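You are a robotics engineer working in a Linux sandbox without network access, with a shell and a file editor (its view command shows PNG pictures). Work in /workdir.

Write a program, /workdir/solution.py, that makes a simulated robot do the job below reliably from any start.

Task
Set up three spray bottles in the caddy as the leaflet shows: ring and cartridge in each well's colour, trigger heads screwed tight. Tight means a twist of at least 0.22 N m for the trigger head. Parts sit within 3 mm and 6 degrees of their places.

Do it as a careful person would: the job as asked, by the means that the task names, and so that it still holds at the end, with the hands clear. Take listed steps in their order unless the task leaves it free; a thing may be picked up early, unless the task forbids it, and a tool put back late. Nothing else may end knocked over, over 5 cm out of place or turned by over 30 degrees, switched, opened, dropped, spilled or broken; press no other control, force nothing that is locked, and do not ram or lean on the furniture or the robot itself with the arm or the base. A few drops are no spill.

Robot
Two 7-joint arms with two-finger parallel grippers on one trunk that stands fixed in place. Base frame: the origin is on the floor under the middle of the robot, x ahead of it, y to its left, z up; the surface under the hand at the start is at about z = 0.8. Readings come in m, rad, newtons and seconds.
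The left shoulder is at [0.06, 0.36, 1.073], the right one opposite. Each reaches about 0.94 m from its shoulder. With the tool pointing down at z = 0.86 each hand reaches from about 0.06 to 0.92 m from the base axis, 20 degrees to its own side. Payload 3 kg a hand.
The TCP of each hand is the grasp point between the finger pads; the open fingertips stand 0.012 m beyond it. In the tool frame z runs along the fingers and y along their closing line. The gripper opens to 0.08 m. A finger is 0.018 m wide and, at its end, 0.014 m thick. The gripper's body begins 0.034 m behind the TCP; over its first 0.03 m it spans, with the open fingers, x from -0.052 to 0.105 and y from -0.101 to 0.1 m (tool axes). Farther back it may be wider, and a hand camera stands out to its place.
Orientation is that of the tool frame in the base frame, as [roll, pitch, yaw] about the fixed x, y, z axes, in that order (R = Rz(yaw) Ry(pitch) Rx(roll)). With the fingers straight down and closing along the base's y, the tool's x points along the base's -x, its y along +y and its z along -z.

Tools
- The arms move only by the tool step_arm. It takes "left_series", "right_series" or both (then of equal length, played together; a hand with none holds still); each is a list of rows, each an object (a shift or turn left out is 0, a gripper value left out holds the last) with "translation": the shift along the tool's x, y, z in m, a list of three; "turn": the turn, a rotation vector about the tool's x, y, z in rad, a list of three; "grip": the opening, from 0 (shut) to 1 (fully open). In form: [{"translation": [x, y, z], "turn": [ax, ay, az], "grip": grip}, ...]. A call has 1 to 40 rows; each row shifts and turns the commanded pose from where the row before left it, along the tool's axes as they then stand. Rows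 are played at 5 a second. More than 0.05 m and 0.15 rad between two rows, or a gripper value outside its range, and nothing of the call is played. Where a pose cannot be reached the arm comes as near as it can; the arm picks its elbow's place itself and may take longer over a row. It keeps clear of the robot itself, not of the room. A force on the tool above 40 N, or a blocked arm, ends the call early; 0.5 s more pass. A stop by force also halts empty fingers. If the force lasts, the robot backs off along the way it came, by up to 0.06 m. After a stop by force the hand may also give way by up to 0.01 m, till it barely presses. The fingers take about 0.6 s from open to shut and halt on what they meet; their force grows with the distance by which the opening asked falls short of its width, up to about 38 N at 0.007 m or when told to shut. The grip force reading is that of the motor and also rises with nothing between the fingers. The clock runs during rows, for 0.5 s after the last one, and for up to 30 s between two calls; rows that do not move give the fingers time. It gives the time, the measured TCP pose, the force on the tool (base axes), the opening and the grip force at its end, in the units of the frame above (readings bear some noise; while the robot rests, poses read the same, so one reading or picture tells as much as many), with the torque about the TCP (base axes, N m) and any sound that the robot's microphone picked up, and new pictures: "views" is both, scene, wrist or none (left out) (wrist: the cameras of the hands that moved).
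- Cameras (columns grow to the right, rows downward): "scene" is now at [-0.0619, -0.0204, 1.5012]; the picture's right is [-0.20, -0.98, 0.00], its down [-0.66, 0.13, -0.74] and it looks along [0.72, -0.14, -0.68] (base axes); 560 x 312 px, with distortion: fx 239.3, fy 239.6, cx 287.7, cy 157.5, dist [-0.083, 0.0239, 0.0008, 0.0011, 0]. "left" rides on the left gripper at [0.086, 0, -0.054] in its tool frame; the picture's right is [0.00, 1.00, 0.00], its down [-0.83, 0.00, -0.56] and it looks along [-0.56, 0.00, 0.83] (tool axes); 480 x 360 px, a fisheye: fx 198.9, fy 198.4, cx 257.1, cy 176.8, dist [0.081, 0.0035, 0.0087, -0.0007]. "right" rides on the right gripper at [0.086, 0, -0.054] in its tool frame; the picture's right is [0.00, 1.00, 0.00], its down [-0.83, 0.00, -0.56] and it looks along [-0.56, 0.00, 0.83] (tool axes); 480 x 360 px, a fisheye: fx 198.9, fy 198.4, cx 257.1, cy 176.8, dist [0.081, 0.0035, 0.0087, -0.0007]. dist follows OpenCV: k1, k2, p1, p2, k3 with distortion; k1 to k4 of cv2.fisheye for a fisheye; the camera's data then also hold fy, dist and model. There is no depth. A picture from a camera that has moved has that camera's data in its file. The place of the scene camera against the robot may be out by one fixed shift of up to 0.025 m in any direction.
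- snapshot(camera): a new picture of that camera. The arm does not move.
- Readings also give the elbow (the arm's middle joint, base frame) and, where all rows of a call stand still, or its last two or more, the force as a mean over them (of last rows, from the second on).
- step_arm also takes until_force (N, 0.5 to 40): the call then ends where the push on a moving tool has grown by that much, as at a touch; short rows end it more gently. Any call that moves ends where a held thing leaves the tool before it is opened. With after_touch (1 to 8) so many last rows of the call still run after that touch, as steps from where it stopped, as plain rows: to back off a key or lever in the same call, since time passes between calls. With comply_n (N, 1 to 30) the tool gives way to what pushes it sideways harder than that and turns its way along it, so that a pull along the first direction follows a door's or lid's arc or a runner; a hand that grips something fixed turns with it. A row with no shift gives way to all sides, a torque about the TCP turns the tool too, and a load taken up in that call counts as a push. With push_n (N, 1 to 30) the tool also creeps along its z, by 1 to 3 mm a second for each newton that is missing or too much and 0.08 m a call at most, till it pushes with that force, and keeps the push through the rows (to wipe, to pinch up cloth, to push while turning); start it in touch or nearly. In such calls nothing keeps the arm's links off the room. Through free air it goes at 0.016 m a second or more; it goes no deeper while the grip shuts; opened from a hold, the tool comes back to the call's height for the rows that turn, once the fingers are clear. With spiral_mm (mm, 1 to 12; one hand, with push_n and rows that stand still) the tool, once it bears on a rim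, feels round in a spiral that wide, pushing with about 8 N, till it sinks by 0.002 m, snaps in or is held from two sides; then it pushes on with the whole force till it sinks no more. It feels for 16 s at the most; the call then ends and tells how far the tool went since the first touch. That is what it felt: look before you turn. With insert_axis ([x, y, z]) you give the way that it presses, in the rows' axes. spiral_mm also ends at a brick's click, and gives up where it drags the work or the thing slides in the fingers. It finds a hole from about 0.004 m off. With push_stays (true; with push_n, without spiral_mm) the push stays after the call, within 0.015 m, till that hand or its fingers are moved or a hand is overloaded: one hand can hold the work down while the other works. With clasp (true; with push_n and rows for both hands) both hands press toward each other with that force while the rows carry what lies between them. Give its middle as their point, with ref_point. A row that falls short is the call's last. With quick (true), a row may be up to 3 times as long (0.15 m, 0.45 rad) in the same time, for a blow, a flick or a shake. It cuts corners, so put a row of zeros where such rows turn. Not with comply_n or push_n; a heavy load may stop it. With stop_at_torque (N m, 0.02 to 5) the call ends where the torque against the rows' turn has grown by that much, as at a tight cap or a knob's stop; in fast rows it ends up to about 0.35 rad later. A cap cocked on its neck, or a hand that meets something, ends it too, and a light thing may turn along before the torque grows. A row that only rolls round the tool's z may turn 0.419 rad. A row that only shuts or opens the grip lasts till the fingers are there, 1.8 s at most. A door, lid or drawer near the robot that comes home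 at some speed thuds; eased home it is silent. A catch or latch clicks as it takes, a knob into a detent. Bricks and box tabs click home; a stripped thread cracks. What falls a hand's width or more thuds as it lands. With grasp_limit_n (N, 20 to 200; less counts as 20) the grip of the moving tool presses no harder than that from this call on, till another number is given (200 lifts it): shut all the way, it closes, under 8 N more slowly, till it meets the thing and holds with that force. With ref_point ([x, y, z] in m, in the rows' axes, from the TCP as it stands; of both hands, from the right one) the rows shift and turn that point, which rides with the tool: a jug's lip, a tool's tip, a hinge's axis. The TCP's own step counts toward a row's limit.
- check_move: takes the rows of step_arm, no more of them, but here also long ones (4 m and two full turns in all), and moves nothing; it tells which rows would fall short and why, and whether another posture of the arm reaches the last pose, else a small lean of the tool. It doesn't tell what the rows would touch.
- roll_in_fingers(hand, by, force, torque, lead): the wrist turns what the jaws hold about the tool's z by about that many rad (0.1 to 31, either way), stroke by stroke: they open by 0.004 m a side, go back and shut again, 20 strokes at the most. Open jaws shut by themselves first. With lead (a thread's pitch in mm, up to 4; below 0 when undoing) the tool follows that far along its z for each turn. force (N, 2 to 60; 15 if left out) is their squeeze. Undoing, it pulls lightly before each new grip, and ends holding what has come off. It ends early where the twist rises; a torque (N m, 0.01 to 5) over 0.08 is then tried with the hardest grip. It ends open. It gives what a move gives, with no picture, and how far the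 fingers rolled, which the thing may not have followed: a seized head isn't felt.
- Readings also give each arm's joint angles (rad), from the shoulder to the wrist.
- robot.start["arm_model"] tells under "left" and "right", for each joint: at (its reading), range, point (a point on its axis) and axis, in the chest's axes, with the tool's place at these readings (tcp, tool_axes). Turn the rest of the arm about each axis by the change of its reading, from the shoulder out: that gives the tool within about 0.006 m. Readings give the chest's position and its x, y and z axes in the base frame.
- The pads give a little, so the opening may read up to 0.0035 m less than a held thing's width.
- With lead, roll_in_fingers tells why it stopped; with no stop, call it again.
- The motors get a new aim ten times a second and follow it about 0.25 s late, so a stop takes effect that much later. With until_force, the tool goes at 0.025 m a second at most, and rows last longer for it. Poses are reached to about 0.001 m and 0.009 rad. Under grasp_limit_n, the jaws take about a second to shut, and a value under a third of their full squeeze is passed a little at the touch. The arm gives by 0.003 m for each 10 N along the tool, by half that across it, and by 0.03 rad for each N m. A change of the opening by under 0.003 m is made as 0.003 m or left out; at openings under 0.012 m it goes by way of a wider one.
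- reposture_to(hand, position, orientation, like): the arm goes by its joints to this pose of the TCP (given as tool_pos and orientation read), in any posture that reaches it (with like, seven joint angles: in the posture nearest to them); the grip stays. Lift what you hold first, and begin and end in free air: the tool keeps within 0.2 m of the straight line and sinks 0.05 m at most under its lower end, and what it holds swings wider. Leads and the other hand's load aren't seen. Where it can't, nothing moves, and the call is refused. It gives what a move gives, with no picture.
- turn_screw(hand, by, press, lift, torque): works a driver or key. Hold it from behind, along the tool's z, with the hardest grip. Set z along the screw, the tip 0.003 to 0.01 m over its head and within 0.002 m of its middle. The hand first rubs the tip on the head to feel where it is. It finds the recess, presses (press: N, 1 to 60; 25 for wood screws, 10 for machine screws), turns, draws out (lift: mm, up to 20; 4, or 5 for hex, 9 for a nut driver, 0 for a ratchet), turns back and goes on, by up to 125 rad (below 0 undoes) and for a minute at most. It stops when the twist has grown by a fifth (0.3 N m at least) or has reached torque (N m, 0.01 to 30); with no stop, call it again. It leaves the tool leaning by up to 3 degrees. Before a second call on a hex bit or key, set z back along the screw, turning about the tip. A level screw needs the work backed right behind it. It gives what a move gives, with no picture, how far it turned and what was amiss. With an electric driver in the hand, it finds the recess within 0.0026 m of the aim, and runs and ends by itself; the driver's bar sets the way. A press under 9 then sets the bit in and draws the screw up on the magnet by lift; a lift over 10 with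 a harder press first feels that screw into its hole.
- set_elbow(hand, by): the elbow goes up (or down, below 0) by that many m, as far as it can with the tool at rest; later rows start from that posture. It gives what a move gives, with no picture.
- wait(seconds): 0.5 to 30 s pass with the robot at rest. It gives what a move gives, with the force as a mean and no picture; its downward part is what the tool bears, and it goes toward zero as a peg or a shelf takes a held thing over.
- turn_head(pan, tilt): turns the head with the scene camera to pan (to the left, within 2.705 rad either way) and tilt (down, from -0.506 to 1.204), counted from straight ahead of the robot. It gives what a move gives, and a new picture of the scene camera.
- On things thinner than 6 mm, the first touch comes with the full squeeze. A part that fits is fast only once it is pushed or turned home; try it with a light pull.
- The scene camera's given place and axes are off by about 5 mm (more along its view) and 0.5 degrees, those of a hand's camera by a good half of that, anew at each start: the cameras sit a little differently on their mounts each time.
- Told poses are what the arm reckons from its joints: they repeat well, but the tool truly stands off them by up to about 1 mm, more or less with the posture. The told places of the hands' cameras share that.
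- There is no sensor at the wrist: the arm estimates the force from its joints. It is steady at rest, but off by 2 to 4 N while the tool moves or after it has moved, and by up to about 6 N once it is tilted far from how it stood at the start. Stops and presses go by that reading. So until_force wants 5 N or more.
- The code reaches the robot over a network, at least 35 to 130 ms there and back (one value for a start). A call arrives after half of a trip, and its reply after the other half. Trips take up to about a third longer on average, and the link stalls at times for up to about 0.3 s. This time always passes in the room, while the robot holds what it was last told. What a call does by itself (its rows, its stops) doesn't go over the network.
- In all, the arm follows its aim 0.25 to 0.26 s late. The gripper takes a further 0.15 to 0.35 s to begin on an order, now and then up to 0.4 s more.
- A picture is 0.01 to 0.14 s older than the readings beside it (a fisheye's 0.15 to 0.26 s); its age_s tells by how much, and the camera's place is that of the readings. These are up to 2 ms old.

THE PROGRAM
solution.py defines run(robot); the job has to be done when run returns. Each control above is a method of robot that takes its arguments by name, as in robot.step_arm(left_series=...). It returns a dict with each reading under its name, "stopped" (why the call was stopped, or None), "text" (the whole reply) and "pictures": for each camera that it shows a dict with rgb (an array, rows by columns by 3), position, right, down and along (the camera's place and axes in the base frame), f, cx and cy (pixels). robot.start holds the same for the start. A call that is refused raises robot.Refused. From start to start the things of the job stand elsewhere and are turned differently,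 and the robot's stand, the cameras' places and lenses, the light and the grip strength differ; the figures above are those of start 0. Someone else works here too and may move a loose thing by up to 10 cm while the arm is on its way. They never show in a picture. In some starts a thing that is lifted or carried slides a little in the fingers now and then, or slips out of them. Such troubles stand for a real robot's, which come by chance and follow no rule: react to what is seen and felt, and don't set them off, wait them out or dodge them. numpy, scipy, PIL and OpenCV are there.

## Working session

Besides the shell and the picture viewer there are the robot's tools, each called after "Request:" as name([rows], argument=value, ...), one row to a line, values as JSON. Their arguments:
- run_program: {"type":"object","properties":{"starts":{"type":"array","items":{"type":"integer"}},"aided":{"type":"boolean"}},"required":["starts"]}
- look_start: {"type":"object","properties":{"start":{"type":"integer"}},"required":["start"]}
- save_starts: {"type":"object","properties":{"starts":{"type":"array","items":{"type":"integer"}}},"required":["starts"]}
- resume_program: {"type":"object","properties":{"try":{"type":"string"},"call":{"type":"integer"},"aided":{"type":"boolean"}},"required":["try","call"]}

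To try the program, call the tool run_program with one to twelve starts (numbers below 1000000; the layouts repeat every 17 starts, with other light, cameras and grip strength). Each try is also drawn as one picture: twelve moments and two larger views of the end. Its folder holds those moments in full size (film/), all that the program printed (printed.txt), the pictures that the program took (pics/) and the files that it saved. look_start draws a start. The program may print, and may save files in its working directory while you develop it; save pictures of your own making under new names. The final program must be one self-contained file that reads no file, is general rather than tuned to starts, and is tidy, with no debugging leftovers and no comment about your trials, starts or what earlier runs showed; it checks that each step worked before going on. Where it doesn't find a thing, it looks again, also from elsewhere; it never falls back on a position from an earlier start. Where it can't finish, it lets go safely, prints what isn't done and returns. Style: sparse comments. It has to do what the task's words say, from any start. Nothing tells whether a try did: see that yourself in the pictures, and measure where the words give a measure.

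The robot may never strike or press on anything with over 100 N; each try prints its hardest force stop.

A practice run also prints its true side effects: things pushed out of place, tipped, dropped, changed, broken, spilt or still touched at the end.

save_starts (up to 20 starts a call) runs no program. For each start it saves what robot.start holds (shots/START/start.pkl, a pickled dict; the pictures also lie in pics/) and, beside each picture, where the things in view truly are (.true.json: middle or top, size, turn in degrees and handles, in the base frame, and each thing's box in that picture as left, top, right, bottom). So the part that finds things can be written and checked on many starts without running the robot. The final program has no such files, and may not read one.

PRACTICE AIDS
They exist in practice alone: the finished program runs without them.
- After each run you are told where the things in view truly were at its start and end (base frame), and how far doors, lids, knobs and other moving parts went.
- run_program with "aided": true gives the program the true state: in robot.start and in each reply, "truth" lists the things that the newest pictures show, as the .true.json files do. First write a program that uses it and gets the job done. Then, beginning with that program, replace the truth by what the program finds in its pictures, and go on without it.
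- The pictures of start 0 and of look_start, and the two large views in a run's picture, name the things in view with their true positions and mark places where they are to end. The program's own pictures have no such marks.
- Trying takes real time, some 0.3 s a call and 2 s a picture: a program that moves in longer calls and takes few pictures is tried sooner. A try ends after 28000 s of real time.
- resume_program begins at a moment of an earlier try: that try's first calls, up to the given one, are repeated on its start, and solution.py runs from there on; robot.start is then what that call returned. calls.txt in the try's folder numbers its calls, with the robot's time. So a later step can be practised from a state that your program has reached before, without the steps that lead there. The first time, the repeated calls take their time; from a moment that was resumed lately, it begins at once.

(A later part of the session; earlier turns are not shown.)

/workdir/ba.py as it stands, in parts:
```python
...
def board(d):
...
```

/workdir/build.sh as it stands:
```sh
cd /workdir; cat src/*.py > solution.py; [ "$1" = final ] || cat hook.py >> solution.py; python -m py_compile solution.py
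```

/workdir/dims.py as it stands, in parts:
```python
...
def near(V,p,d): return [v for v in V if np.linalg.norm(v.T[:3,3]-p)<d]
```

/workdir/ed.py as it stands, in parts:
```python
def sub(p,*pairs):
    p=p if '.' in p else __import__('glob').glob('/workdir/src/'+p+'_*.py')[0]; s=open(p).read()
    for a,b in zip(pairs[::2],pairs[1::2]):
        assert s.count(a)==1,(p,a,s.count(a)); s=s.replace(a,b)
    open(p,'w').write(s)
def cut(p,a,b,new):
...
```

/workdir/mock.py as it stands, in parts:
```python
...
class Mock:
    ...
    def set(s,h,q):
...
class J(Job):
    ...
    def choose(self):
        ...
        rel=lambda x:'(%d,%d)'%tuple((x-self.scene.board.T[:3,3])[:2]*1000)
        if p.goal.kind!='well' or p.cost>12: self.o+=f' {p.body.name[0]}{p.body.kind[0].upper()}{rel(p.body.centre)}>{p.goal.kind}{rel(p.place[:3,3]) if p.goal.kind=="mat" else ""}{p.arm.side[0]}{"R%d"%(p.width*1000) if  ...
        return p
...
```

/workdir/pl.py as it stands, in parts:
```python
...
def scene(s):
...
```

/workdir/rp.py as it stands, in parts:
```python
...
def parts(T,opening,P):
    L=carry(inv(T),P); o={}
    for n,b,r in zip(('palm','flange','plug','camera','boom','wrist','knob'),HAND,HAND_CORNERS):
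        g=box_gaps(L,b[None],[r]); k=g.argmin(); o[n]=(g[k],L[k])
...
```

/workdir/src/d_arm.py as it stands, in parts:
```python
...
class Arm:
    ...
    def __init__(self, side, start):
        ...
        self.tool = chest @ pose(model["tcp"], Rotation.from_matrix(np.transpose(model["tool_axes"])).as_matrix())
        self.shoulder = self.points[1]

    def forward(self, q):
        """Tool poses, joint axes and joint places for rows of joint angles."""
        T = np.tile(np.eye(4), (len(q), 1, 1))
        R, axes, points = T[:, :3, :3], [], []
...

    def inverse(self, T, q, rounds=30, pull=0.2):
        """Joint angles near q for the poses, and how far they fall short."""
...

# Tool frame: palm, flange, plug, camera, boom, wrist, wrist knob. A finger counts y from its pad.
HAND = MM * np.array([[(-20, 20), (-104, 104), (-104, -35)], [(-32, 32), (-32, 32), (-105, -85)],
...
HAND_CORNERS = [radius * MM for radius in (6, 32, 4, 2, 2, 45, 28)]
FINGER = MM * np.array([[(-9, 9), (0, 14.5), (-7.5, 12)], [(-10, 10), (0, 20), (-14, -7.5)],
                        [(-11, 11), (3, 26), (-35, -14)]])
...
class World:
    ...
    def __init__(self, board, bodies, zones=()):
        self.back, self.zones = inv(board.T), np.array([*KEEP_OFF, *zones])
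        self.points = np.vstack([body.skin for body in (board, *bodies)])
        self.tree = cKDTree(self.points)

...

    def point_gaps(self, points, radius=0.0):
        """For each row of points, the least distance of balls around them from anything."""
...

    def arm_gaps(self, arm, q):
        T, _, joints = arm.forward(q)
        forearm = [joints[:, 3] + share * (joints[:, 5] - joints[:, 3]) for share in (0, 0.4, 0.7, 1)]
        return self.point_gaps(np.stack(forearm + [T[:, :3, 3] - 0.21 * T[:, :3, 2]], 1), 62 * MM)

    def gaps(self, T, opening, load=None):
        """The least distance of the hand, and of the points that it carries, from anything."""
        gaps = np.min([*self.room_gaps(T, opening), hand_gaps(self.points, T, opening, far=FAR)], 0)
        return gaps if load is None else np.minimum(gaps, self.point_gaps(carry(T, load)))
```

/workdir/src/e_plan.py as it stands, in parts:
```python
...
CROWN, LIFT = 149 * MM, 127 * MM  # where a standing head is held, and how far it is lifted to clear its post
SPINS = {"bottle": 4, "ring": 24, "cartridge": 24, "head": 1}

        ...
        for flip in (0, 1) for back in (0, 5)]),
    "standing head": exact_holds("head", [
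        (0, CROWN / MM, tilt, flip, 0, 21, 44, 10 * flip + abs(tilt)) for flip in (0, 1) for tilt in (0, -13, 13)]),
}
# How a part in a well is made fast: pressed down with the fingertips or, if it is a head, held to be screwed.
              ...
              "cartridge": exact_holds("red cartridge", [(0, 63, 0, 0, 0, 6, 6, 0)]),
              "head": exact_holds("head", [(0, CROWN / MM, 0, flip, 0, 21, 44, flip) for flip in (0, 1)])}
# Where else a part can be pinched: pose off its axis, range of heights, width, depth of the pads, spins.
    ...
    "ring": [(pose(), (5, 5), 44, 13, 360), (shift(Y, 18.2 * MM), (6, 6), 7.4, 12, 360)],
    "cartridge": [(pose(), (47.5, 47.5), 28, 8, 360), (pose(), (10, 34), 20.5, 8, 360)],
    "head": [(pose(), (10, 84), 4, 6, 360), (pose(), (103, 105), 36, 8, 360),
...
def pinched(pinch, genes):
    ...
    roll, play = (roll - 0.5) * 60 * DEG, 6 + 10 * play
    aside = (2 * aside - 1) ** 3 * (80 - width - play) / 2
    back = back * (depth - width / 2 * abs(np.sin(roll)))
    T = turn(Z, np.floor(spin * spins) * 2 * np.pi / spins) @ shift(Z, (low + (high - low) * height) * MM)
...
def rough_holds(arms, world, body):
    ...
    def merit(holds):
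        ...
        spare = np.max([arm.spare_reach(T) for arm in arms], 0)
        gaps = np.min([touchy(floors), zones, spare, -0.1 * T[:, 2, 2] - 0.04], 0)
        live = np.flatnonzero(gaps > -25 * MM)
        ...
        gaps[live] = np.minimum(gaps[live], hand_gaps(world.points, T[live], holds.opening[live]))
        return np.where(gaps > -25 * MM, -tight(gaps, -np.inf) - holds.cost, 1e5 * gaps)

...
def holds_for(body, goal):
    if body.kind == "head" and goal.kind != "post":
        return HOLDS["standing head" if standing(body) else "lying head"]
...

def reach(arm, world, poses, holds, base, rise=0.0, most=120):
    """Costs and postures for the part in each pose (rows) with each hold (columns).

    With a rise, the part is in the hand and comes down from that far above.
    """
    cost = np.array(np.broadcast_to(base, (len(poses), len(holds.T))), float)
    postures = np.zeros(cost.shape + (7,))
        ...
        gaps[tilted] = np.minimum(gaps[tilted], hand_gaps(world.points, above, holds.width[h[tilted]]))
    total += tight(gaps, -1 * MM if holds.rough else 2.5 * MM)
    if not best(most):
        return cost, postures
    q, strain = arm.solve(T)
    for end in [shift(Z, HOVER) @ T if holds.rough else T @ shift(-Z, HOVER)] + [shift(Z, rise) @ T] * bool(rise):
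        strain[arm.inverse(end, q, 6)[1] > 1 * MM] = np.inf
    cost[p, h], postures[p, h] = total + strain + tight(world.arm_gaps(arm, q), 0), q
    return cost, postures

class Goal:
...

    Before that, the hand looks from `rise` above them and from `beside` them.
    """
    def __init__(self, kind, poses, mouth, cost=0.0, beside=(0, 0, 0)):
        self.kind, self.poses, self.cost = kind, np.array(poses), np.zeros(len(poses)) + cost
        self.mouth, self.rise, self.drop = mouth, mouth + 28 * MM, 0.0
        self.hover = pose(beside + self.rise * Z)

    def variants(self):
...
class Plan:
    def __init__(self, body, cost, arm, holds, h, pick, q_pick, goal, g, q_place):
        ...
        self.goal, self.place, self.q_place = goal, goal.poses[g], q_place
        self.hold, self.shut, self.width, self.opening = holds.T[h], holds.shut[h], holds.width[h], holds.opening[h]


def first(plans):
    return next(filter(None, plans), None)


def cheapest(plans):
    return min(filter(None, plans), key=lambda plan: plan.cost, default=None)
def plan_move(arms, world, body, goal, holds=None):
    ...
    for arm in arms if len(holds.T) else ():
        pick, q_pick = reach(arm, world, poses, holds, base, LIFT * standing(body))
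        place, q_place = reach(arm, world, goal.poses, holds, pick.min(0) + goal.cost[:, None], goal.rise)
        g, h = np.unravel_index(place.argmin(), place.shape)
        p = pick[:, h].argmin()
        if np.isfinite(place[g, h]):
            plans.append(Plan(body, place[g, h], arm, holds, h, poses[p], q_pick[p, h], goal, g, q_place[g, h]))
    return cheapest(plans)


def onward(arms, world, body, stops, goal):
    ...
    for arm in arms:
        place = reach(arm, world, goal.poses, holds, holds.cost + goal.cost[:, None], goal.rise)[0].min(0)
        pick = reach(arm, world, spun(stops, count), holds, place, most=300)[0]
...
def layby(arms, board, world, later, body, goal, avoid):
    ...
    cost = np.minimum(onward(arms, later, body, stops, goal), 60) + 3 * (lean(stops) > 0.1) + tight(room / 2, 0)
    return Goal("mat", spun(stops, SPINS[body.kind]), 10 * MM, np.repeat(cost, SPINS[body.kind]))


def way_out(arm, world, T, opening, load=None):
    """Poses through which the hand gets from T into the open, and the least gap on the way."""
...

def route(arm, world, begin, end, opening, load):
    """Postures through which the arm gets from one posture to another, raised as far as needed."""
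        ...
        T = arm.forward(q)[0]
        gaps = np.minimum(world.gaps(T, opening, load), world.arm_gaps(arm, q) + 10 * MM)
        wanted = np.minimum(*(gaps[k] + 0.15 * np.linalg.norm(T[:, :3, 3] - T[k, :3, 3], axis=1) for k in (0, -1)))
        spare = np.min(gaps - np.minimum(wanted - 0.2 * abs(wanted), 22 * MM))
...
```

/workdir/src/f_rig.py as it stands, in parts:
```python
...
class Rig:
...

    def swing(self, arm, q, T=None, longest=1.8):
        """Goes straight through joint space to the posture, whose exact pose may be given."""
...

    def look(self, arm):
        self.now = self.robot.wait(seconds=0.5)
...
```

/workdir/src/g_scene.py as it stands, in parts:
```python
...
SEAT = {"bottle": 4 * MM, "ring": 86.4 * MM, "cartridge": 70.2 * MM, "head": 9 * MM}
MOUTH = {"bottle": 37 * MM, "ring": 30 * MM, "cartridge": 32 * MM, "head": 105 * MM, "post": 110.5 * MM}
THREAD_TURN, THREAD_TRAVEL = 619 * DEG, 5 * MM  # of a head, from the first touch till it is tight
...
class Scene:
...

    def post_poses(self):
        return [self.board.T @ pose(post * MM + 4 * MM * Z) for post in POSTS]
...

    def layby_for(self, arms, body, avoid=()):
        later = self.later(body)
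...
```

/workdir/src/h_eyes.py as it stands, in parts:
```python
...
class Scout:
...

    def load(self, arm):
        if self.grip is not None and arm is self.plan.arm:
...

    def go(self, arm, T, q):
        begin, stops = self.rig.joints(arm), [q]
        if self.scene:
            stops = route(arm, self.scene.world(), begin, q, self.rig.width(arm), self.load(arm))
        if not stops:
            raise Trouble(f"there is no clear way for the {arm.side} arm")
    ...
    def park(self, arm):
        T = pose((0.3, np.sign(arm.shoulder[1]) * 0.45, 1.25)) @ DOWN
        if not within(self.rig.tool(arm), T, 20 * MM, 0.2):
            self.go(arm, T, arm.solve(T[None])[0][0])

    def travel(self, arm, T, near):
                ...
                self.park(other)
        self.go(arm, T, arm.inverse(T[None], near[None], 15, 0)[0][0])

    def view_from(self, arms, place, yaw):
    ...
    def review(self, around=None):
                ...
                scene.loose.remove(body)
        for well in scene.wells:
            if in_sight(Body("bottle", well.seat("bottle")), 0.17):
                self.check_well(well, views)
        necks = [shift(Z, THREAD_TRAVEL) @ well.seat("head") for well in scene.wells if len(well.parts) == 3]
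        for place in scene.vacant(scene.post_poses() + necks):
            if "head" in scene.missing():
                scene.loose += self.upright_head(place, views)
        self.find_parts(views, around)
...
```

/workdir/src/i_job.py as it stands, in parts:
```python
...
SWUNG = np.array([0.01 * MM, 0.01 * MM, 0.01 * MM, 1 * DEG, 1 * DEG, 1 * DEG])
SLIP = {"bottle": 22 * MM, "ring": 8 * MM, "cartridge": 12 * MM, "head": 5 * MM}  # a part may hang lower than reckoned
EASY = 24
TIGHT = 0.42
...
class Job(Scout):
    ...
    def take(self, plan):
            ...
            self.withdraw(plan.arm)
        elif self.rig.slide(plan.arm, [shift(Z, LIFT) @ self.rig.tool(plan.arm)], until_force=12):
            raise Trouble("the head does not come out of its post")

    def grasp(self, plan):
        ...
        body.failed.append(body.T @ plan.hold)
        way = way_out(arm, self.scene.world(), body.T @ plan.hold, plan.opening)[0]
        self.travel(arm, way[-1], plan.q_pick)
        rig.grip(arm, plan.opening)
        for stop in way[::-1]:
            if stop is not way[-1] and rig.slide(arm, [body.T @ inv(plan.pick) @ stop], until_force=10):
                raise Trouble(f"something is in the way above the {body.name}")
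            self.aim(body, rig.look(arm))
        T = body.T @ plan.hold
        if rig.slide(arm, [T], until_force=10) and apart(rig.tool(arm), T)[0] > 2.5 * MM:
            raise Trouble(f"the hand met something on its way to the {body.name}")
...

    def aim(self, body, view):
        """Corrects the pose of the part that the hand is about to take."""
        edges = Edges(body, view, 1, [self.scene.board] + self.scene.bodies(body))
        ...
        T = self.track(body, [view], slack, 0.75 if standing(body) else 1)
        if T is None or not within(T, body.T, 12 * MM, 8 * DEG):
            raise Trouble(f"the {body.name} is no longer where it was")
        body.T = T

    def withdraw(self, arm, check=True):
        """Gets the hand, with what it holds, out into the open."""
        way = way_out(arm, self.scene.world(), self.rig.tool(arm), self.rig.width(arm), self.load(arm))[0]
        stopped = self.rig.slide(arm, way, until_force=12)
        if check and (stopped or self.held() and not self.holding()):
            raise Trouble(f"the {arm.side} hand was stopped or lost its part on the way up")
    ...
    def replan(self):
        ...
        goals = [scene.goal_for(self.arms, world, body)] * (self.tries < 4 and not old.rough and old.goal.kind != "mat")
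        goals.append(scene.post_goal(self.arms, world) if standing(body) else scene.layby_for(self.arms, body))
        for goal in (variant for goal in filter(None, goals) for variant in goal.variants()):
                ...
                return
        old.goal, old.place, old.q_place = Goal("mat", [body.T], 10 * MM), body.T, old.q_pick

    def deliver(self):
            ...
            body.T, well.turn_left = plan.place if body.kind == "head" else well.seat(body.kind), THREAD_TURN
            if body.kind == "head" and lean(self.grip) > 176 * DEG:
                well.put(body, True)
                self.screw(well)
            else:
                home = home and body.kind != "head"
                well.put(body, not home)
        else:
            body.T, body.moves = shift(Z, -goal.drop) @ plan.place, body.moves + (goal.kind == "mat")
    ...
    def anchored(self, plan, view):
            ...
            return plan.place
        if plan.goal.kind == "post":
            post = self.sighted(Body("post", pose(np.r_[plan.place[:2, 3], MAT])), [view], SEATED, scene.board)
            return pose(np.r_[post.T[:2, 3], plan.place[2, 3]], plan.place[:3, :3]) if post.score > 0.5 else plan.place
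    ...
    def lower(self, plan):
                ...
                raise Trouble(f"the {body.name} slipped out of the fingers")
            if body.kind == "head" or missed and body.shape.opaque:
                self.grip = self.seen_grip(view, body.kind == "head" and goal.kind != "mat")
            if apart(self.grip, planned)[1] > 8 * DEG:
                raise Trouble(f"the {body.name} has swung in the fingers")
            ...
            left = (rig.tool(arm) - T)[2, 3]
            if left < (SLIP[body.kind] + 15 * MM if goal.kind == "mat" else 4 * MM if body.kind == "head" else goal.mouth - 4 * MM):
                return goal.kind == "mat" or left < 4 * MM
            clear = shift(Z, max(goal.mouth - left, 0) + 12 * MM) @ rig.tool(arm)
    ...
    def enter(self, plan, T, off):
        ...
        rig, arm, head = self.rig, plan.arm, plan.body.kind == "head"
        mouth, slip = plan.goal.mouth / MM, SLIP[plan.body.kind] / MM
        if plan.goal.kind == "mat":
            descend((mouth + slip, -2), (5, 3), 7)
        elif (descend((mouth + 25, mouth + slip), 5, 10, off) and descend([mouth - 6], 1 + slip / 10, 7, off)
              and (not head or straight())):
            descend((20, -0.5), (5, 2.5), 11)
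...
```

View /workdir/v/a.png

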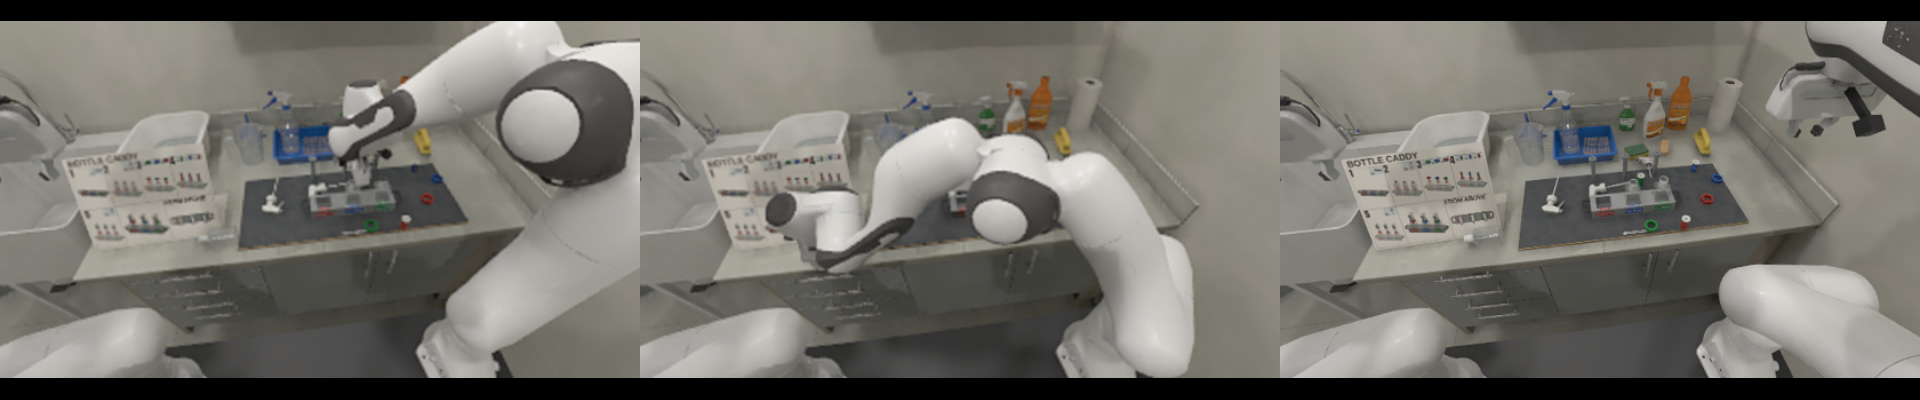

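```bash
cd /workdir; cp -r src src_028; cat > e1.py <<'EOF'
from ed import *
# ---- arm and hand
sub('d','''        self.shoulder = self.points[1]
''','''        self.shoulder = self.points[1]
        self.parked = pose((0.3, np.sign(self.shoulder[1]) * 0.45, 1.25)) @ DOWN
        self.parked_joints = self.solve(self.parked[None])[0][0]
        self.twin = self.spine(self.parked_joints[None])[0] * (1, -1, 1)  # the other arm, parked
''','''    def inverse(self''','''    def spine(self, q):
        """Points along the forearm and the wrist, and last the middle of the hand."""
        T, _, joints = self.forward(q)
        forearm = [joints[:, 3] + share * (joints[:, 5] - joints[:, 3]) for share in (0, 0.4, 0.7, 1)]
        return np.stack(forearm + [T[:, :3, 3] - back * T[:, :3, 2] for back in (0.21, 0.07)], 1)

    def inverse(self''')
cut('d','# Tool frame: palm, flange','FINGER = MM','''# Tool frame: palm, its bulge in two steps, flange, plug, camera, boom, wrist, knob. A finger counts y from its pad.
HAND = MM * np.array([[(-18.5, 18.5), (-104, 104), (-104, -35)], [(-25.5, 25.5), (-104, 0), (-92, -70)],
                      [(-32, 32), (-104, 0), (-140, -92)], [(-32.5, 32.5), (-45, 50), (-105, -88)],
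                      [(-54, 0), (-16, 16), (-82, -47)], [(72, 113), (-18, 18), (-85, -47)],
                      [(20, 100), (-14, 14), (-102, -70)], [(-45, 45), (-45, 45), (-215, -105)],
                      [(0, 80), (0, 80), (-158, -112)]])
HAND_CORNERS = [radius * MM for radius in (6, 6, 10, 32, 4, 2, 2, 45, 28)]
''')
cut('d','    def point_gaps(self','\n\n\n# ----' if False else '    def gaps(self','''    def arm_gaps(self, arm, q):
        """The least distance of the arm from anything, the other arm included."""
        spine = arm.spine(q)
        room = box_gaps(carry(self.back, spine[:, :-1]), np.vstack([FLOORS, self.zones]))
        things = self.tree.query(spine[:, :-1], distance_upper_bound=0.1)[0]
        twin = np.linalg.norm(spine[:, :, None] - arm.twin, axis=-1).min((1, 2)) - 0.22
        return np.minimum(np.minimum(room, things).min(1) - 62 * MM, np.minimum(twin, FAR))

    def load_gaps(self, points):
        """For each row of points, the least distance from anything; below 0 where one is inside."""
        gaps = np.minimum(box_gaps(carry(self.back, points), np.vstack([FLOORS, self.zones])).min(1) + 4 * MM, FAR)
        low, high = points.min(1) - FAR, points.max(1) + FAR
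        for body in self.bodies:
            for piece in body.shape.pieces:
                corners = carry(body.T, piece.corners)
                rows = np.flatnonzero(((high > corners.min(0)) & (low < corners.max(0))).all(1))
                if len(rows) and piece.radius < 0.3:
                    row, k = np.nonzero(((points[rows] > corners.min(0) - FAR) & (points[rows] < corners.max(0) + FAR)).all(2))
                    np.minimum.at(gaps, rows[row], -piece.depth(carry(inv(body.T), points[rows[row], k])))
        return gaps

''')
sub('d','''        self.back, self.zones = inv(board.T), np.array([*KEEP_OFF, *zones])
        self.points = np.vstack([body.skin for body in (board, *bodies)])
''','''        self.back, self.bodies, self.zones = inv(board.T), [board, *bodies], np.array([*KEEP_OFF, *zones])
        self.points = np.vstack([body.skin for body in self.bodies])
''','''    def gaps(self, T, opening, load=None):
        """The least distance of the hand, and of the points that it carries, from anything."""
        gaps = np.min([*self.room_gaps(T, opening), hand_gaps(self.points, T, opening, far=FAR)], 0)
        return gaps if load is None else np.minimum(gaps, self.point_gaps(carry(T, load)))
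''','''    def gaps(self, T, opening):
        """The least distance of the hand from anything; the fingers may come closer to the floors."""
        floors, zones = self.room_gaps(T, opening)
        return np.min([floors + 3 * MM, zones, hand_gaps(self.points, T, opening, far=FAR)], 0)
''')
# ---- planning
sub('e','''    "standing head": exact_holds("head", [
        (0, CROWN / MM, tilt, flip, 0, 21, 44, 10 * flip + abs(tilt)) for flip in (0, 1) for tilt in (0, -13, 13)]),
''','''    "standing head": exact_holds("head", [(0, CROWN / MM, 0, flip, 0, 21, 44, 10 * flip) for flip in (0, 1)]),
''','''              "head": exact_holds("head", [(0, CROWN / MM, 0, flip, 0, 21, 44, flip) for flip in (0, 1)])}''','''              "head": HOLDS["standing head"]}''',
'''    "cartridge": [(pose(), (47.5, 47.5), 28, 8, 360), (pose(), (10, 34), 20.5, 8, 360)],''',
'''    "cartridge": [(pose(), (47.5, 47.5), 28, 8, 360), (pose(), (10, 34), 20.5, 8, 360),
                  (turn(X, np.pi / 2), (24.3, 24.3), 48.6, 8, 1)],''',
'''    aside = (2 * aside - 1) ** 3 * (80 - width - play) / 2
''','''    aside = (2 * aside - 1) ** 3 * min((80 - width) / 2 - 8, width ** 2 / 5)  # a thin part is not drawn far
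''','''        gaps = np.min([touchy(floors), zones, spare, -0.1''','''        gaps = np.min([touchy(floors), zones, touchy(spare - 2 * MM), -0.1''',
'''        return np.where(gaps > -25 * MM, -tight(gaps, -np.inf) - holds.cost, 1e5 * gaps)''','''        return np.where(gaps > -25 * MM, -snug(gaps, -np.inf) - holds.cost, 1e6 * gaps)''',
'''    if body.kind == "head" and goal.kind != "post":''','''    if body.kind == "head" and goal.kind != "stand":''',
'''def reach(arm, world, poses, holds, base, rise=0.0, most=120):
    """Costs and postures for the part in each pose (rows) with each hold (columns).

    With a rise, the part is in the hand and comes down from that far above.
    """
''','''def snug(gaps, least):
    """The same for the hand beside a thing, where the last millimetres count most."""
    return tight(gaps, least) + 1.5 * np.maximum(4 - gaps / MM, 0) ** 2


def reach(arm, world, poses, holds, base, hover=None, most=120):
    """Costs and postures for the part in each pose (rows) with each hold (columns).

    With a hover, the part is in the hand and comes down from where that shifts it to.
    """
    rise = 0 if hover is None else hover[2, 3]
''','''    total += tight(gaps, -1 * MM if holds.rough else 2.5 * MM)
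''','''    total += snug(gaps, -0.5 * MM if holds.rough else 2.5 * MM)
''','''    for end in [shift(Z, HOVER) @ T if holds.rough else T @ shift(-Z, HOVER)] + [shift(Z, rise) @ T] * bool(rise):
        strain[arm.inverse(end, q, 6)[1] > 1 * MM] = np.inf
    cost[p, h], postures[p, h] = total + strain + tight(world.arm_gaps(arm, q), 0), q
''','''    gaps, ends = world.arm_gaps(arm, q), [shift(Z, HOVER) @ T if holds.rough else T @ shift(-Z, HOVER)]
    for end in ends + ([shift(Z, rise) @ T, hover @ T] if rise else []):
        there, error = arm.inverse(end, q, 6)
        gaps = np.minimum(gaps, np.where(error < 1 * MM, world.arm_gaps(arm, there), -1))
    across = np.maximum(-np.sign(arm.shoulder[1]) * T[:, 1, 3] - 0.1, 0)
    cost[p, h], postures[p, h] = total + strain + tight(gaps, 0) + 30 * across, q
''','''        self.mouth, self.rise, self.drop = mouth, mouth + 28 * MM, 0.0
        self.hover = pose(beside + self.rise * Z)
''','''        self.mouth, self.hover, self.drop = mouth, pose(beside + (mouth + 28 * MM) * Z), 0.0
''','''    Before that, the hand looks from `rise` above them and from `beside` them.''','''    Before that, the hand looks from a little higher, and from `beside` them.''',
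'''        self.hold, self.shut, self.width, self.opening = holds.T[h], holds.shut[h], holds.width[h], holds.opening[h]
''','''        self.hold, self.shut, self.width, self.opening = holds.T[h], holds.shut[h], holds.width[h], holds.opening[h]

    def least_gap(self, world):
        """On the hand's way to the part, and on its way out with it."""
        T, load = self.pick @ self.hold, carry(inv(self.shut), self.body.shape.skin)
        return min(way_out(self.arm, world, T, self.opening, part=self.body.skin)[1],
                   way_out(self.arm, world, T, self.width, load)[1])
''','''        pick, q_pick = reach(arm, world, poses, holds, base, LIFT * standing(body))
        place, q_place = reach(arm, world, goal.poses, holds, pick.min(0) + goal.cost[:, None], goal.rise)
        g, h = np.unravel_index(place.argmin(), place.shape)
        p = pick[:, h].argmin()
        if np.isfinite(place[g, h]):
            plans.append(Plan(body, place[g, h], arm, holds, h, poses[p], q_pick[p, h], goal, g, q_place[g, h]))
    return cheapest(plans)
''','''        pick, q_pick = reach(arm, world, poses, holds, base, shift(Z, LIFT) if standing(body) else None)
        place, q_place = reach(arm, world, goal.poses, holds, pick.min(0) + goal.cost[:, None], goal.hover)
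        for h in np.flatnonzero(np.isfinite(place.min(0))):
            p, g = pick[:, h].argmin(), place[:, h].argmin()
            plans.append(Plan(body, place[g, h], arm, holds, h, poses[p], q_pick[p, h], goal, g, q_place[g, h]))
    checked = []
    for plan in sorted(plans, key=lambda plan: plan.cost):
        if len(checked) == 8 or checked and cheapest(checked).cost <= plan.cost:
            break
        gap = FAR if standing(body) or holds is FASTENINGS[body.kind] else plan.least_gap(world)
        plan.cost += 6 * max(2.5 - gap / MM, 0) if gap > -1.5 * MM else np.inf
        checked.append(plan)
    return cheapest(plan for plan in checked if plan.cost < np.inf)
''','''holds.cost + goal.cost[:, None], goal.rise)[0].min(0)''','''holds.cost + goal.cost[:, None], goal.hover)[0].min(0)''',
'''    return Goal("mat", spun(stops, SPINS[body.kind]), 10 * MM, np.repeat(cost, SPINS[body.kind]))''',
'''    return Goal("mat", spun(stops, SPINS[body.kind]), SAG[body.kind] + 10 * MM, np.repeat(cost, SPINS[body.kind]))''',
'''SPINS = {''','''SAG = {"bottle": 22 * MM, "ring": 8 * MM, "cartridge": 12 * MM, "head": 40 * MM}  # a part may hang lower than reckoned
SPINS = {''',
'''        gaps = np.minimum(world.gaps(T, opening, load), world.arm_gaps(arm, q) + 10 * MM)
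''','''        gaps = np.minimum(world.gaps(T, opening), world.arm_gaps(arm, q) + 10 * MM)
        gaps = gaps if load is None else np.minimum(gaps, world.load_gaps(carry(T, load)))
''')
cut('e','def way_out(','def route(','''def way_out(arm, world, T, opening, load=None, part=None):
    """Poses through which the hand gets from T into the open, and the least gap on the way.

    It carries the load, or its open fingers pass the part.
    """
    def best_of(firsts):
        legs = firsts[:, None] * np.linspace(0, 1, 11)[:, None], firsts[:, None] + np.outer(range(1, 20), 6 * MM * Z)
        steps = np.hstack(legs)
        poses = shift(steps.reshape(-1, 3), 1) @ T
        gaps = np.minimum(world.gaps(poses, opening), arm.spare_reach(poses) + 5 * MM)
        if part is not None:
            gaps = np.minimum(gaps, hand_gaps(part, poses, opening, far=FAR) + 3 * MM)
        if load is not None:
            loaded = world.load_gaps(carry(poses, load))
            gaps = np.minimum(gaps, loaded + np.clip(2.5 * MM - loaded[0], 0, 4 * MM))  # it may start in touch
        gaps = gaps.reshape(steps.shape[:2])
        high = np.where(steps[..., 2] > min(50 * MM, max(firsts[0, 2] - MM, 0)), gaps, -1)[:, 10:]
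        ends = 10 + np.where(high.max(1) > 18 * MM, (high > 18 * MM).argmax(1), high.argmax(1))
        gaps = np.where(np.arange(gaps.shape[1]) <= ends[:, None], np.minimum(gaps, 8 * MM), 8 * MM)
        risk = np.exp(-gaps / (1.5 * MM)).sum(1) * np.r_[liking, np.ones(len(firsts) - 2)]
        best = risk.argmin()
        return [pose(steps[best, k]) @ T for k in sorted({10, ends[best]})], gaps[best].min()

    plain, liking = np.array([-HOVER * T[:3, 2], HOVER * Z]), (0.5, 0.7) if load is None else (0.7, 0.5)
    way, gap = best_of(plain)
    if gap > 2.4 * MM:
        return way, gap
    return best_of(np.vstack([plain, MM * lathe((6, 55), (14, 55), (35, 55), (8, 6), (18, 6), (32, 6), sides=10)]))


''')
# ---- scene
cut('g','    def post_poses(self)','    def layby_for(','''    def stands(self):
        """Where a head can stand upright, with what that costs: in the posts, and loose on the bottles."""
        posts = [(self.board.T @ pose(post * MM + 4 * MM * Z), 0) for post in POSTS]
        necks = [(shift(Z, THREAD_TRAVEL) @ well.seat("head"), 5 if well.place[1] else np.inf)
                 for well in self.wells if "head" not in well.parts]
        return [(T, cost) for T, cost in posts + necks
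                if all(apart(T, body.T)[0] > 30 * MM for body in filter(standing, self.loose))]

    def stand_goal(self, arms, world):
        """The free stands from which a head can then be taken from above."""
        places, costs = zip(*self.stands())
        poses, holds = spun(places, 24), HOLDS["standing head"]
        base = holds.cost + np.repeat(costs, 24)[:, None]
        cost = np.min([reach(arm, world, poses, holds, base, shift(Z, LIFT), 240)[0].min(1) for arm in arms], 0)
        return Goal("stand", poses, MOUTH["stand"], cost, -40 * MM * self.board.T[:3, 0])

    def goal_for(self, arms, world, body):
        """Where the body has to go next. A lying head is first stood up."""
        if body.kind == "head" and not standing(body):
            return self.stand_goal(arms, world)
        wells = [well for well in self.wells if well.name(body.kind) == body.name and body.kind not in well.parts]
        if body.kind != "head":
            poses = [well.seat(body.kind) @ shift(Z, CARTRIDGE_DROP * (body.kind == "cartridge")) for well in wells]
            return Goal("well", spun(poses, SPINS[body.kind]), MOUTH[body.kind])
        poses = [well.seat("head") @ shift(Z, THREAD_TRAVEL) @ turn(Z, THREAD_TURN) for well in wells]
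        order = [0.06 * abs(well.place[1]) - 0.02 * well.place[1] for well in wells]  # the outer ones serve as stands
        return Goal("well", poses, MOUTH["head"], order, 50 * MM * self.board.T[:3, 0])

''')
sub('g','"post": 110.5 * MM','"stand": 110.5 * MM')
# ---- rig
cut('f','    def swing(self','    def look(self','''    def swing(self, arm, q, T=None):
        """Goes straight through joint space to the posture, whose exact pose may be given."""
        begin = self.joints(arm)
        goal, length = arm.forward(q[None])[0][0] if T is None else T, abs(q - begin).max()
        if length < 1.8 and self.reposture(arm, q, goal):
            stopped = self.now["stopped"]
        elif length < 0.4:
            stopped = self.slide(arm, [*arm.forward(np.linspace(begin, q, 5)[1:-1])[0], goal], until_force=15)
            stopped = stopped or not within(self.tool(arm), goal, 8 * MM, 3 * DEG) and "it falls short"
        else:
            self.swing(arm, (begin + q) / 2)
            return self.swing(arm, q, T)
        if stopped:
            raise Trouble(f"the {arm.side} arm did not get there ({stopped})")

    def reposture(self, arm, q, T):
        try:
            self.now = self.robot.reposture_to(hand=arm.side, position=T[:3, 3].tolist(), like=q.tolist(),
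                                               orientation=Rotation.from_matrix(T[:3, :3]).as_euler("xyz").tolist())
        except self.robot.Refused:
            return False
        return True

''')
# ---- scout
cut('h','    def load(self, arm)','    def go(self','''    def load(self, arm, swings=(0,)):
        """Points of what the arm carries, in the tool frame, swung about the pads by each of the angles."""
        if self.grip is not None and arm is self.plan.arm:
            grips = turn(Y, DEG * np.array(swings)) @ self.grip
            return carry(grips, self.plan.body.shape.skin[::len(swings)]).reshape(-1, 3)
        return None

''')
sub('h','''            stops = route(arm, self.scene.world(), begin, q, self.rig.width(arm), self.load(arm))
''','''            load = self.load(arm, (0, -20, 20, -45, 45) if self.rig.width(arm) < 6 * MM else (0, -2, 2))
            stops = route(arm, self.scene.world(), begin, q, self.rig.width(arm), load)
''','''        T = pose((0.3, np.sign(arm.shoulder[1]) * 0.45, 1.25)) @ DOWN
        if not within(self.rig.tool(arm), T, 20 * MM, 0.2):
            self.go(arm, T, arm.solve(T[None])[0][0])
''','''        if not within(self.rig.tool(arm), arm.parked, 20 * MM, 0.2):
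            self.go(arm, arm.parked, arm.parked_joints)
''','''        self.go(arm, T, arm.inverse(T[None], near[None], 15, 0)[0][0])
''','''        q, error = arm.inverse(T[None], near[None], 15, 0)
        if error[0] > 3 * MM:
            raise Trouble(f"the {arm.side} arm does not reach the place")
        self.go(arm, T, q[0])
''','''        necks = [shift(Z, THREAD_TRAVEL) @ well.seat("head") for well in scene.wells if len(well.parts) == 3]
        for place in scene.vacant(scene.post_poses() + necks):
            if "head" in scene.missing():
''','''        for place, _ in scene.stands():
            if "head" in scene.missing() and scene.stage() == "head":
''')
# ---- job
sub('i','''SLIP = {"bottle": 22 * MM, "ring": 8 * MM, "cartridge": 12 * MM, "head": 5 * MM}  # a part may hang lower than reckoned
''','',
'''        elif self.rig.slide(plan.arm, [shift(Z, LIFT) @ self.rig.tool(plan.arm)], until_force=12):
            raise Trouble("the head does not come out of its post")
''','''            return
        T = shift(Z, LIFT) @ self.rig.tool(plan.arm)
        for _ in range(2):
            self.rig.slide(plan.arm, [T], until_force=12)
            if apart(self.rig.tool(plan.arm), T)[0] < 6 * MM:
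                return
        raise Trouble("the head does not come out of its stand")
''','''        way = way_out(arm, self.scene.world(), body.T @ plan.hold, plan.opening)[0]
''','''        way, gap = way_out(arm, self.scene.world(body), body.T @ plan.hold, plan.opening, part=body.skin)
        step, force = (2.5 * MM, 7) if gap < 5 * MM else (5 * MM, 10)
''','''            if stop is not way[-1] and rig.slide(arm, [body.T @ inv(plan.pick) @ stop], until_force=10):
                raise Trouble(f"something is in the way above the {body.name}")
            self.aim(body, rig.look(arm))
''','''            if stop is not way[-1] and rig.slide(arm, [body.T @ inv(plan.pick) @ stop], step, until_force=force):
                raise Trouble(f"something is in the way above the {body.name}")
            if stop is way[-1] or apart(stop, body.T @ plan.hold)[0] > 45 * MM:
                self.aim(body, rig.look(arm), plan.rough)
''','''        if rig.slide(arm, [T], until_force=10) and apart''','''        if rig.slide(arm, [T], step, until_force=force) and apart''',
'''    def aim(self, body, view):
        """Corrects the pose of the part that the hand is about to take."""''','''    def aim(self, body, view, rough):
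        """Corrects the pose of the part that the hand is about to take; a rough hold has little room for that."""''',
'''        if T is None or not within(T, body.T, 12 * MM, 8 * DEG):
            raise Trouble(f"the {body.name} is no longer where it was")
        body.T = T
''','''        moved = np.inf if T is None else np.linalg.norm(body.at(T).centre - body.centre)
        if moved > (4 if rough else 12) * MM or apart(T, body.T)[1] > 8 * DEG:
            raise Trouble(f"the {body.name} is no longer where it was")
        body.T = pose((body.at(T).centre - body.centre) / 2) @ body.T if rough else T
''','''        way = way_out(arm, self.scene.world(), self.rig.tool(arm), self.rig.width(arm), self.load(arm))[0]
        stopped = self.rig.slide(arm, way, until_force=12)
''','''        way, gap = way_out(arm, self.scene.world(), self.rig.tool(arm), self.rig.width(arm), self.load(arm))
        stopped = self.rig.slide(arm, way, 2.5 * MM if gap < 2 * MM else 5 * MM, until_force=10)
''','''        goals.append(scene.post_goal(self.arms, world) if standing(body)''','''        goals.append(scene.stand_goal(self.arms, world) if standing(body)''',
'''goal.cost[:, None], goal.rise)''','''goal.cost[:, None], goal.hover)''',
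'''Goal("mat", [body.T], 10 * MM)''','''Goal("mat", [body.T], SAG[body.kind] + 10 * MM)''',
'''            if body.kind == "head" and lean(self.grip) > 176 * DEG:
                well.put(body, True)
                self.screw(well)
            else:
                home = home and body.kind != "head"
                well.put(body, not home)
''','''            well.put(body, not home or body.kind == "head")
            if body.kind == "head":
                self.screw(well)
''','''        if plan.goal.kind == "post":
''','''        if apart(scene.well_at(plan.place).seat(plan.body.kind), plan.place)[0] > 40 * MM:
''','''            if body.kind == "head" or missed and body.shape.opaque:
                self.grip = self.seen_grip(view, body.kind == "head" and goal.kind != "mat")
''','''            if goal.kind != "mat" and (body.kind == "head" or missed and body.shape.opaque):
                self.grip = self.seen_grip(view, body.kind == "head")
''','''            if left < (SLIP[body.kind] + 15 * MM if goal.kind == "mat" else 4 * MM if body.kind == "head" else goal.mouth - 4 * MM):
''','''            if left < (goal.mouth + 5 * MM if goal.kind == "mat" else 4 * MM if body.kind == "head" else goal.mouth - 4 * MM):
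''','''        mouth, slip = plan.goal.mouth / MM, SLIP[plan.body.kind] / MM
        if plan.goal.kind == "mat":
            descend((mouth + slip, -2), (5, 3), 7)
        elif (descend((mouth + 25, mouth + slip), 5, 10, off) and descend([mouth - 6], 1 + slip / 10, 7, off)
''','''        mouth, slip = plan.goal.mouth / MM, 5 if head else SAG[plan.body.kind] / MM
        if plan.goal.kind == "mat":
            descend((mouth, -2), (5, 3), 7)
        elif (descend((mouth + 25, mouth + slip), 5, 10, off) and descend([mouth - 6 - 4 * head], 1 + slip / 10, 7, off)
''')
EOF
python e1.py && sh build.sh && sed -n 1,60p src/a_geom.py | grep -n -A8 "def lathe\|def turn\|def shift\|def carry"
```

```text
28:def turn(axis, angle):
29-    """A turn about the axis, or a stack of them for a row of angles."""
30-    T = np.tile(np.eye(4), np.shape(angle) + (1, 1))
31-    T[..., :3, :3] = Rotation.from_rotvec(np.multiply.outer(angle, axis)).as_matrix()
32-    return T
33-
34-
35:def shift(axis, distance):
36-    steps = np.multiply.outer(distance, axis)
37-    T = np.tile(np.eye(4), steps.shape[:-1] + (1, 1))
38-    T[..., :3, 3] = steps
39-    return T
40-
41-
42-def twist(d):
43-    return pose(d[:3], Rotation.from_rotvec(d[3:]).as_matrix())
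--
50:def carry(T, points):
51-    return points @ T[..., :3, :3].swapaxes(-1, -2) + (T[:3, 3] if T.ndim == 2 else T[:, None, :3, 3])
52-
53-
54-def unit(v):
55-    return v / np.maximum(np.linalg.norm(v, axis=-1, keepdims=True), 1e-12)
56-
57-
58-def rotvec(R):
```

```bash
cd /workdir; cat > e1.py <<'EOF'
from ed import *
sub('i','''            well.put(body, not home or body.kind == "head")
            if body.kind == "head":
                self.screw(well)
''','''            well.put(body, not home or body.kind == "head")
            if body.kind == "head" and lean(self.grip) > 176 * DEG:
                self.screw(well)
            home = not well.unsure
''')
sub('g','''        return [(T, cost) for T, cost in posts + necks
                if all(apart(T, body.T)[0] > 30 * MM for body in filter(standing, self.loose))]
''','''        return [(T, cost) for T, cost in posts + necks if self.vacant(T)]

    def vacant(self, place):
        return all(apart(place, body.T)[0] > 30 * MM for body in filter(standing, self.loose))
''')
sub('h','''        for well in scene.wells:
            if in_sight(Body("bottle", well.seat("bottle")), 0.17):
                self.check_well(well, views)
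        for place, _ in scene.stands():
            if "head" in scene.missing() and scene.stage() == "head":
                scene.loose += self.upright_head(place, views)
''','''        for place, _ in scene.stands():
            if "head" in scene.missing() and scene.stage() == "head":
                scene.loose += self.upright_head(place, views)
        for well in scene.wells:
            if in_sight(Body("bottle", well.seat("bottle")), 0.17) and scene.vacant(well.seat("head")):
                self.check_well(well, views)
''')
sub('mock.py',"""c{p.cost:.0f};'""","""c{p.cost:.0f}'+(f'g{g*1000:.1f};' if not standing(p.body) and (g:=p.least_gap(self.scene.world(p.body)))<.0049 else ';')""",
"""{rel(p.place[:3,3]) if p.goal.kind=="mat" else ""}""","""{rel(p.place[:3,3]) if p.goal.kind=="mat" else "" if p.goal.kind=="well" else "PN"[bool((p.place-self.scene.board.T)[0,3]<.05)]}""",
">{p.goal.kind}",">{p.goal.kind[0]}")
EOF
python e1.py; sh build.sh; export OMP_NUM_THREADS=1; (timeout 560 python mock.py 4 0 14 > m1.log 2>&1 &) ; timeout 560 python mock.py 11 1 2 > m2.log 2>&1; sleep 5; cat m1.log m2.log
```

```text
== 4 calls 376 short 0.0  252s (167)  bB(154,189)>m(-49,-250)rR27 c3g3.8; hH(-4,371)>m(-92,369)lR4 c14g4.4; hH(-92,292)>sNr c9g3.7; hH(-114,-14)>m(165,-288)rR59 c15g4.6; hH(89,-274)>sNr c8g4.0; Trying again: no head is in reach.|Not done: head of the green well.
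== 11 calls 311 short 0.0  98s (65)  hH(50,-6)>m(-165,-231)rR4 c13; rR(168,-142)>m(-109,210)rR44 c67g-0.1; gC(186,-56)>m(-127,310)rR28 c37; hH(-89,-245)>sNr c9g4.1; hH(94,300)>sNr c11; hH(-151,-138)>m(-145,-194)r c13; hH(-78,-233)>sNr c9g4.1; OK
== 1 calls 290 short 0.0  104s (73)  hH(92,-32)>m(-71,-170)rR4 c17g2.5; bB(-10,413)>wl c13g2.4; hH(-71,-247)>sPr c4g4.1; hH(36,262)>sNl c11; hH(-152,-109)>m(-144,-195)r c8; hH(-77,-233)>sPr c4g4.1; OK
== 2 calls 274 short 0.0  83s (55)  hH(152,-34)>m(-114,-111)rR4 c14g4.3; hH(-88,-183)>sPr c4g4.1; hH(-67,-395)>sPr c8; hH(116,-163)>sPr c12g4.3; OK
```

```bash
cd /workdir; cat m1.log; pgrep -f mock.py
cat > t36.py <<'EOF'
from rp import *
np.set_printoptions(precision=2)
def rough_report(s,xy,n=12):
    arms,sc=scene(s); sc.zones=[]; b=at(sc,*xy); W=sc.world(b); t=time.time(); H=rough_holds(arms,W,b); print('search',time.time()-t)
    T=b.T@H.T; c=np.array([reach(a,W,b.T[None],H,H.cost)[0][0] for a in arms]).min(0)
    f,z=W.room_gaps(T,H.opening); g=hand_gaps(W.points,T,H.opening); sp=np.max([a.spare_reach(T) for a in arms],0)
    seen=set()
    for i in np.argsort(np.where(np.isfinite(c),c,999-np.minimum(g,z)*1000)):
        key=(H.width[i],round(T[i,0,0]),round(T[i,1,0]))
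        if key in seen: continue
        seen.add(key); load=carry(inv(H.shut[i]),b.shape.skin); t=time.time()
        wi=way_out(arms[0],W,T[i],H.opening[i],part=b.skin); wo=way_out(arms[0],W,T[i],H.width[i],load)
        print(f'w{H.width[i]*1000:.0f} o{H.opening[i]*1000:.0f} h{H.T[i,2,3]*1000:.0f} c{c[i]:.0f}/{H.cost[i]:.1f} floor{f[i]*1000:.1f} zone{z[i]*1000:.0f} gap{g[i]*1000:.1f} spare{sp[i]*1000:.0f} z{T[i,:3,2]} x{T[i,:3,0]} in{wi[1]*1000:.1f} out{wo[1]*1000:.1f}',[((p-T[i])[:3,3]*1000).round().astype(int).tolist() for p in wo[0]],parts(T[i],H.opening[i],W.points)[:24],f'{time.time()-t:.1f}s')
    return arms,sc,b,H
if __name__=='__main__':
    a=sys.argv; arms,sc,b,H=rough_report(int(a[1]),(int(a[2]),int(a[3])))
    cv2.imwrite('v/a.png',top(sc,k=2.0,box=(-60,300,int(a[3])-200,int(a[3])+200))[...,::-1])
EOF
sed -i "s/('palm','flange',/('palm','bulge1','bulge2','flange',/" rp.py; export OMP_NUM_THREADS=1; python t36.py 11 168 -142; python t36.py 4 157 5
```

```text
== 4 calls 376 short 0.0  252s (167)  bB(154,189)>m(-49,-250)rR27 c3g3.8; hH(-4,371)>m(-92,369)lR4 c14g4.4; hH(-92,292)>sNr c9g3.7; hH(-114,-14)>m(165,-288)rR59 c15g4.6; hH(89,-274)>sNr c8g4.0; Trying again: no head is in reach.|Not done: head of the green well.
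== 0 calls 310 short 0.0  91s (65)  hH(100,-56)>m(10,-286)rR59 c29g2.2; hH(-65,-299)>sNr c8g4.0; hH(-138,-140)>m(-114,-166)rR4 c13; hH(-64,-226)>sNr c8g4.0; hH(152,223)>m(-91,370)l c20; hH(-92,293)>sNr c10g3.9; OK
== 14 calls 304 short 0.0  164s (138)  bB(-117,448)>m(-109,330)lR27 c6g4.0; hH(42,259)>sPr c4; hH(39,65)>m(-45,-211)rR4 c13g2.5; hH(30,-225)>sPr c4g3.9; hH(153,-95)>m(182,-205)rR36 c28g-0.3; hH(115,-243)>sPr c3g3.9; OK
search 0.813697338104248
w44 o75 h12 c47/3.7 floor2.2 zone34 gap-0.1 spare4 z[ 0.15  0.15 -0.98] x[-0.98 -0.1  -0.16] in-0.1 out-0.1 [[0, 0, 70]] palm -0.1@[  18   49 -10 1.8s
w44 o57 h14 cinf/2.4 floor-0.2 zone44 gap-6.1 spare1 z[ 0.12  0.06 -0.99] x[ 0.99 -0.01  0.12] in-6.1 out-6.1 [[0, 0, 70]] bulge2 -6.1@[ -26  -29 - 1.9s
search 1.7554595470428467
w59 o75 h126 cinf/2.3 floor1.1 zone24 gap-1.6 spare25 z[ 0.18 -0.25 -0.95] x[-0.1  -0.97  0.24] in-1.6 out-6.0 [[0, 0, 70], [0, 0, 130]] boom -1.6@[ 56 -12 -77]  4.4s
w4 o21 h34 cinf/4.1 floor6.8 zone-4 gap-1.9 spare2 z[ 0.36  0.53 -0.77] x[ 0.92 -0.11  0.37] in-3.6 out-7.9 [[0, 0, 70], [0, 0, 136]] plug -1.9@[-52 -10 -63]  3.7s
w59 o76 h127 cinf/2.4 floor-1.1 zone31 gap-5.4 spare66 z[ 0.18  0.59 -0.79] x[-0.05  0.8   0.59] in-5.4 out-6.7 [[0, 0, 70], [0, 0, 130]] palm -5.4@[ 13  21 -41]  3.7s
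w36 o46 h108 cinf/1.8 floor0.9 zone68 gap-5.7 spare98 z[ 0.81 -0.03 -0.59] x[0.59 0.09 0.8 ] in-5.7 out-11.2 [[-57, 2, 41], [-57, 2, 107]] finger -5.7@[  3  32 -28 4.5s
```

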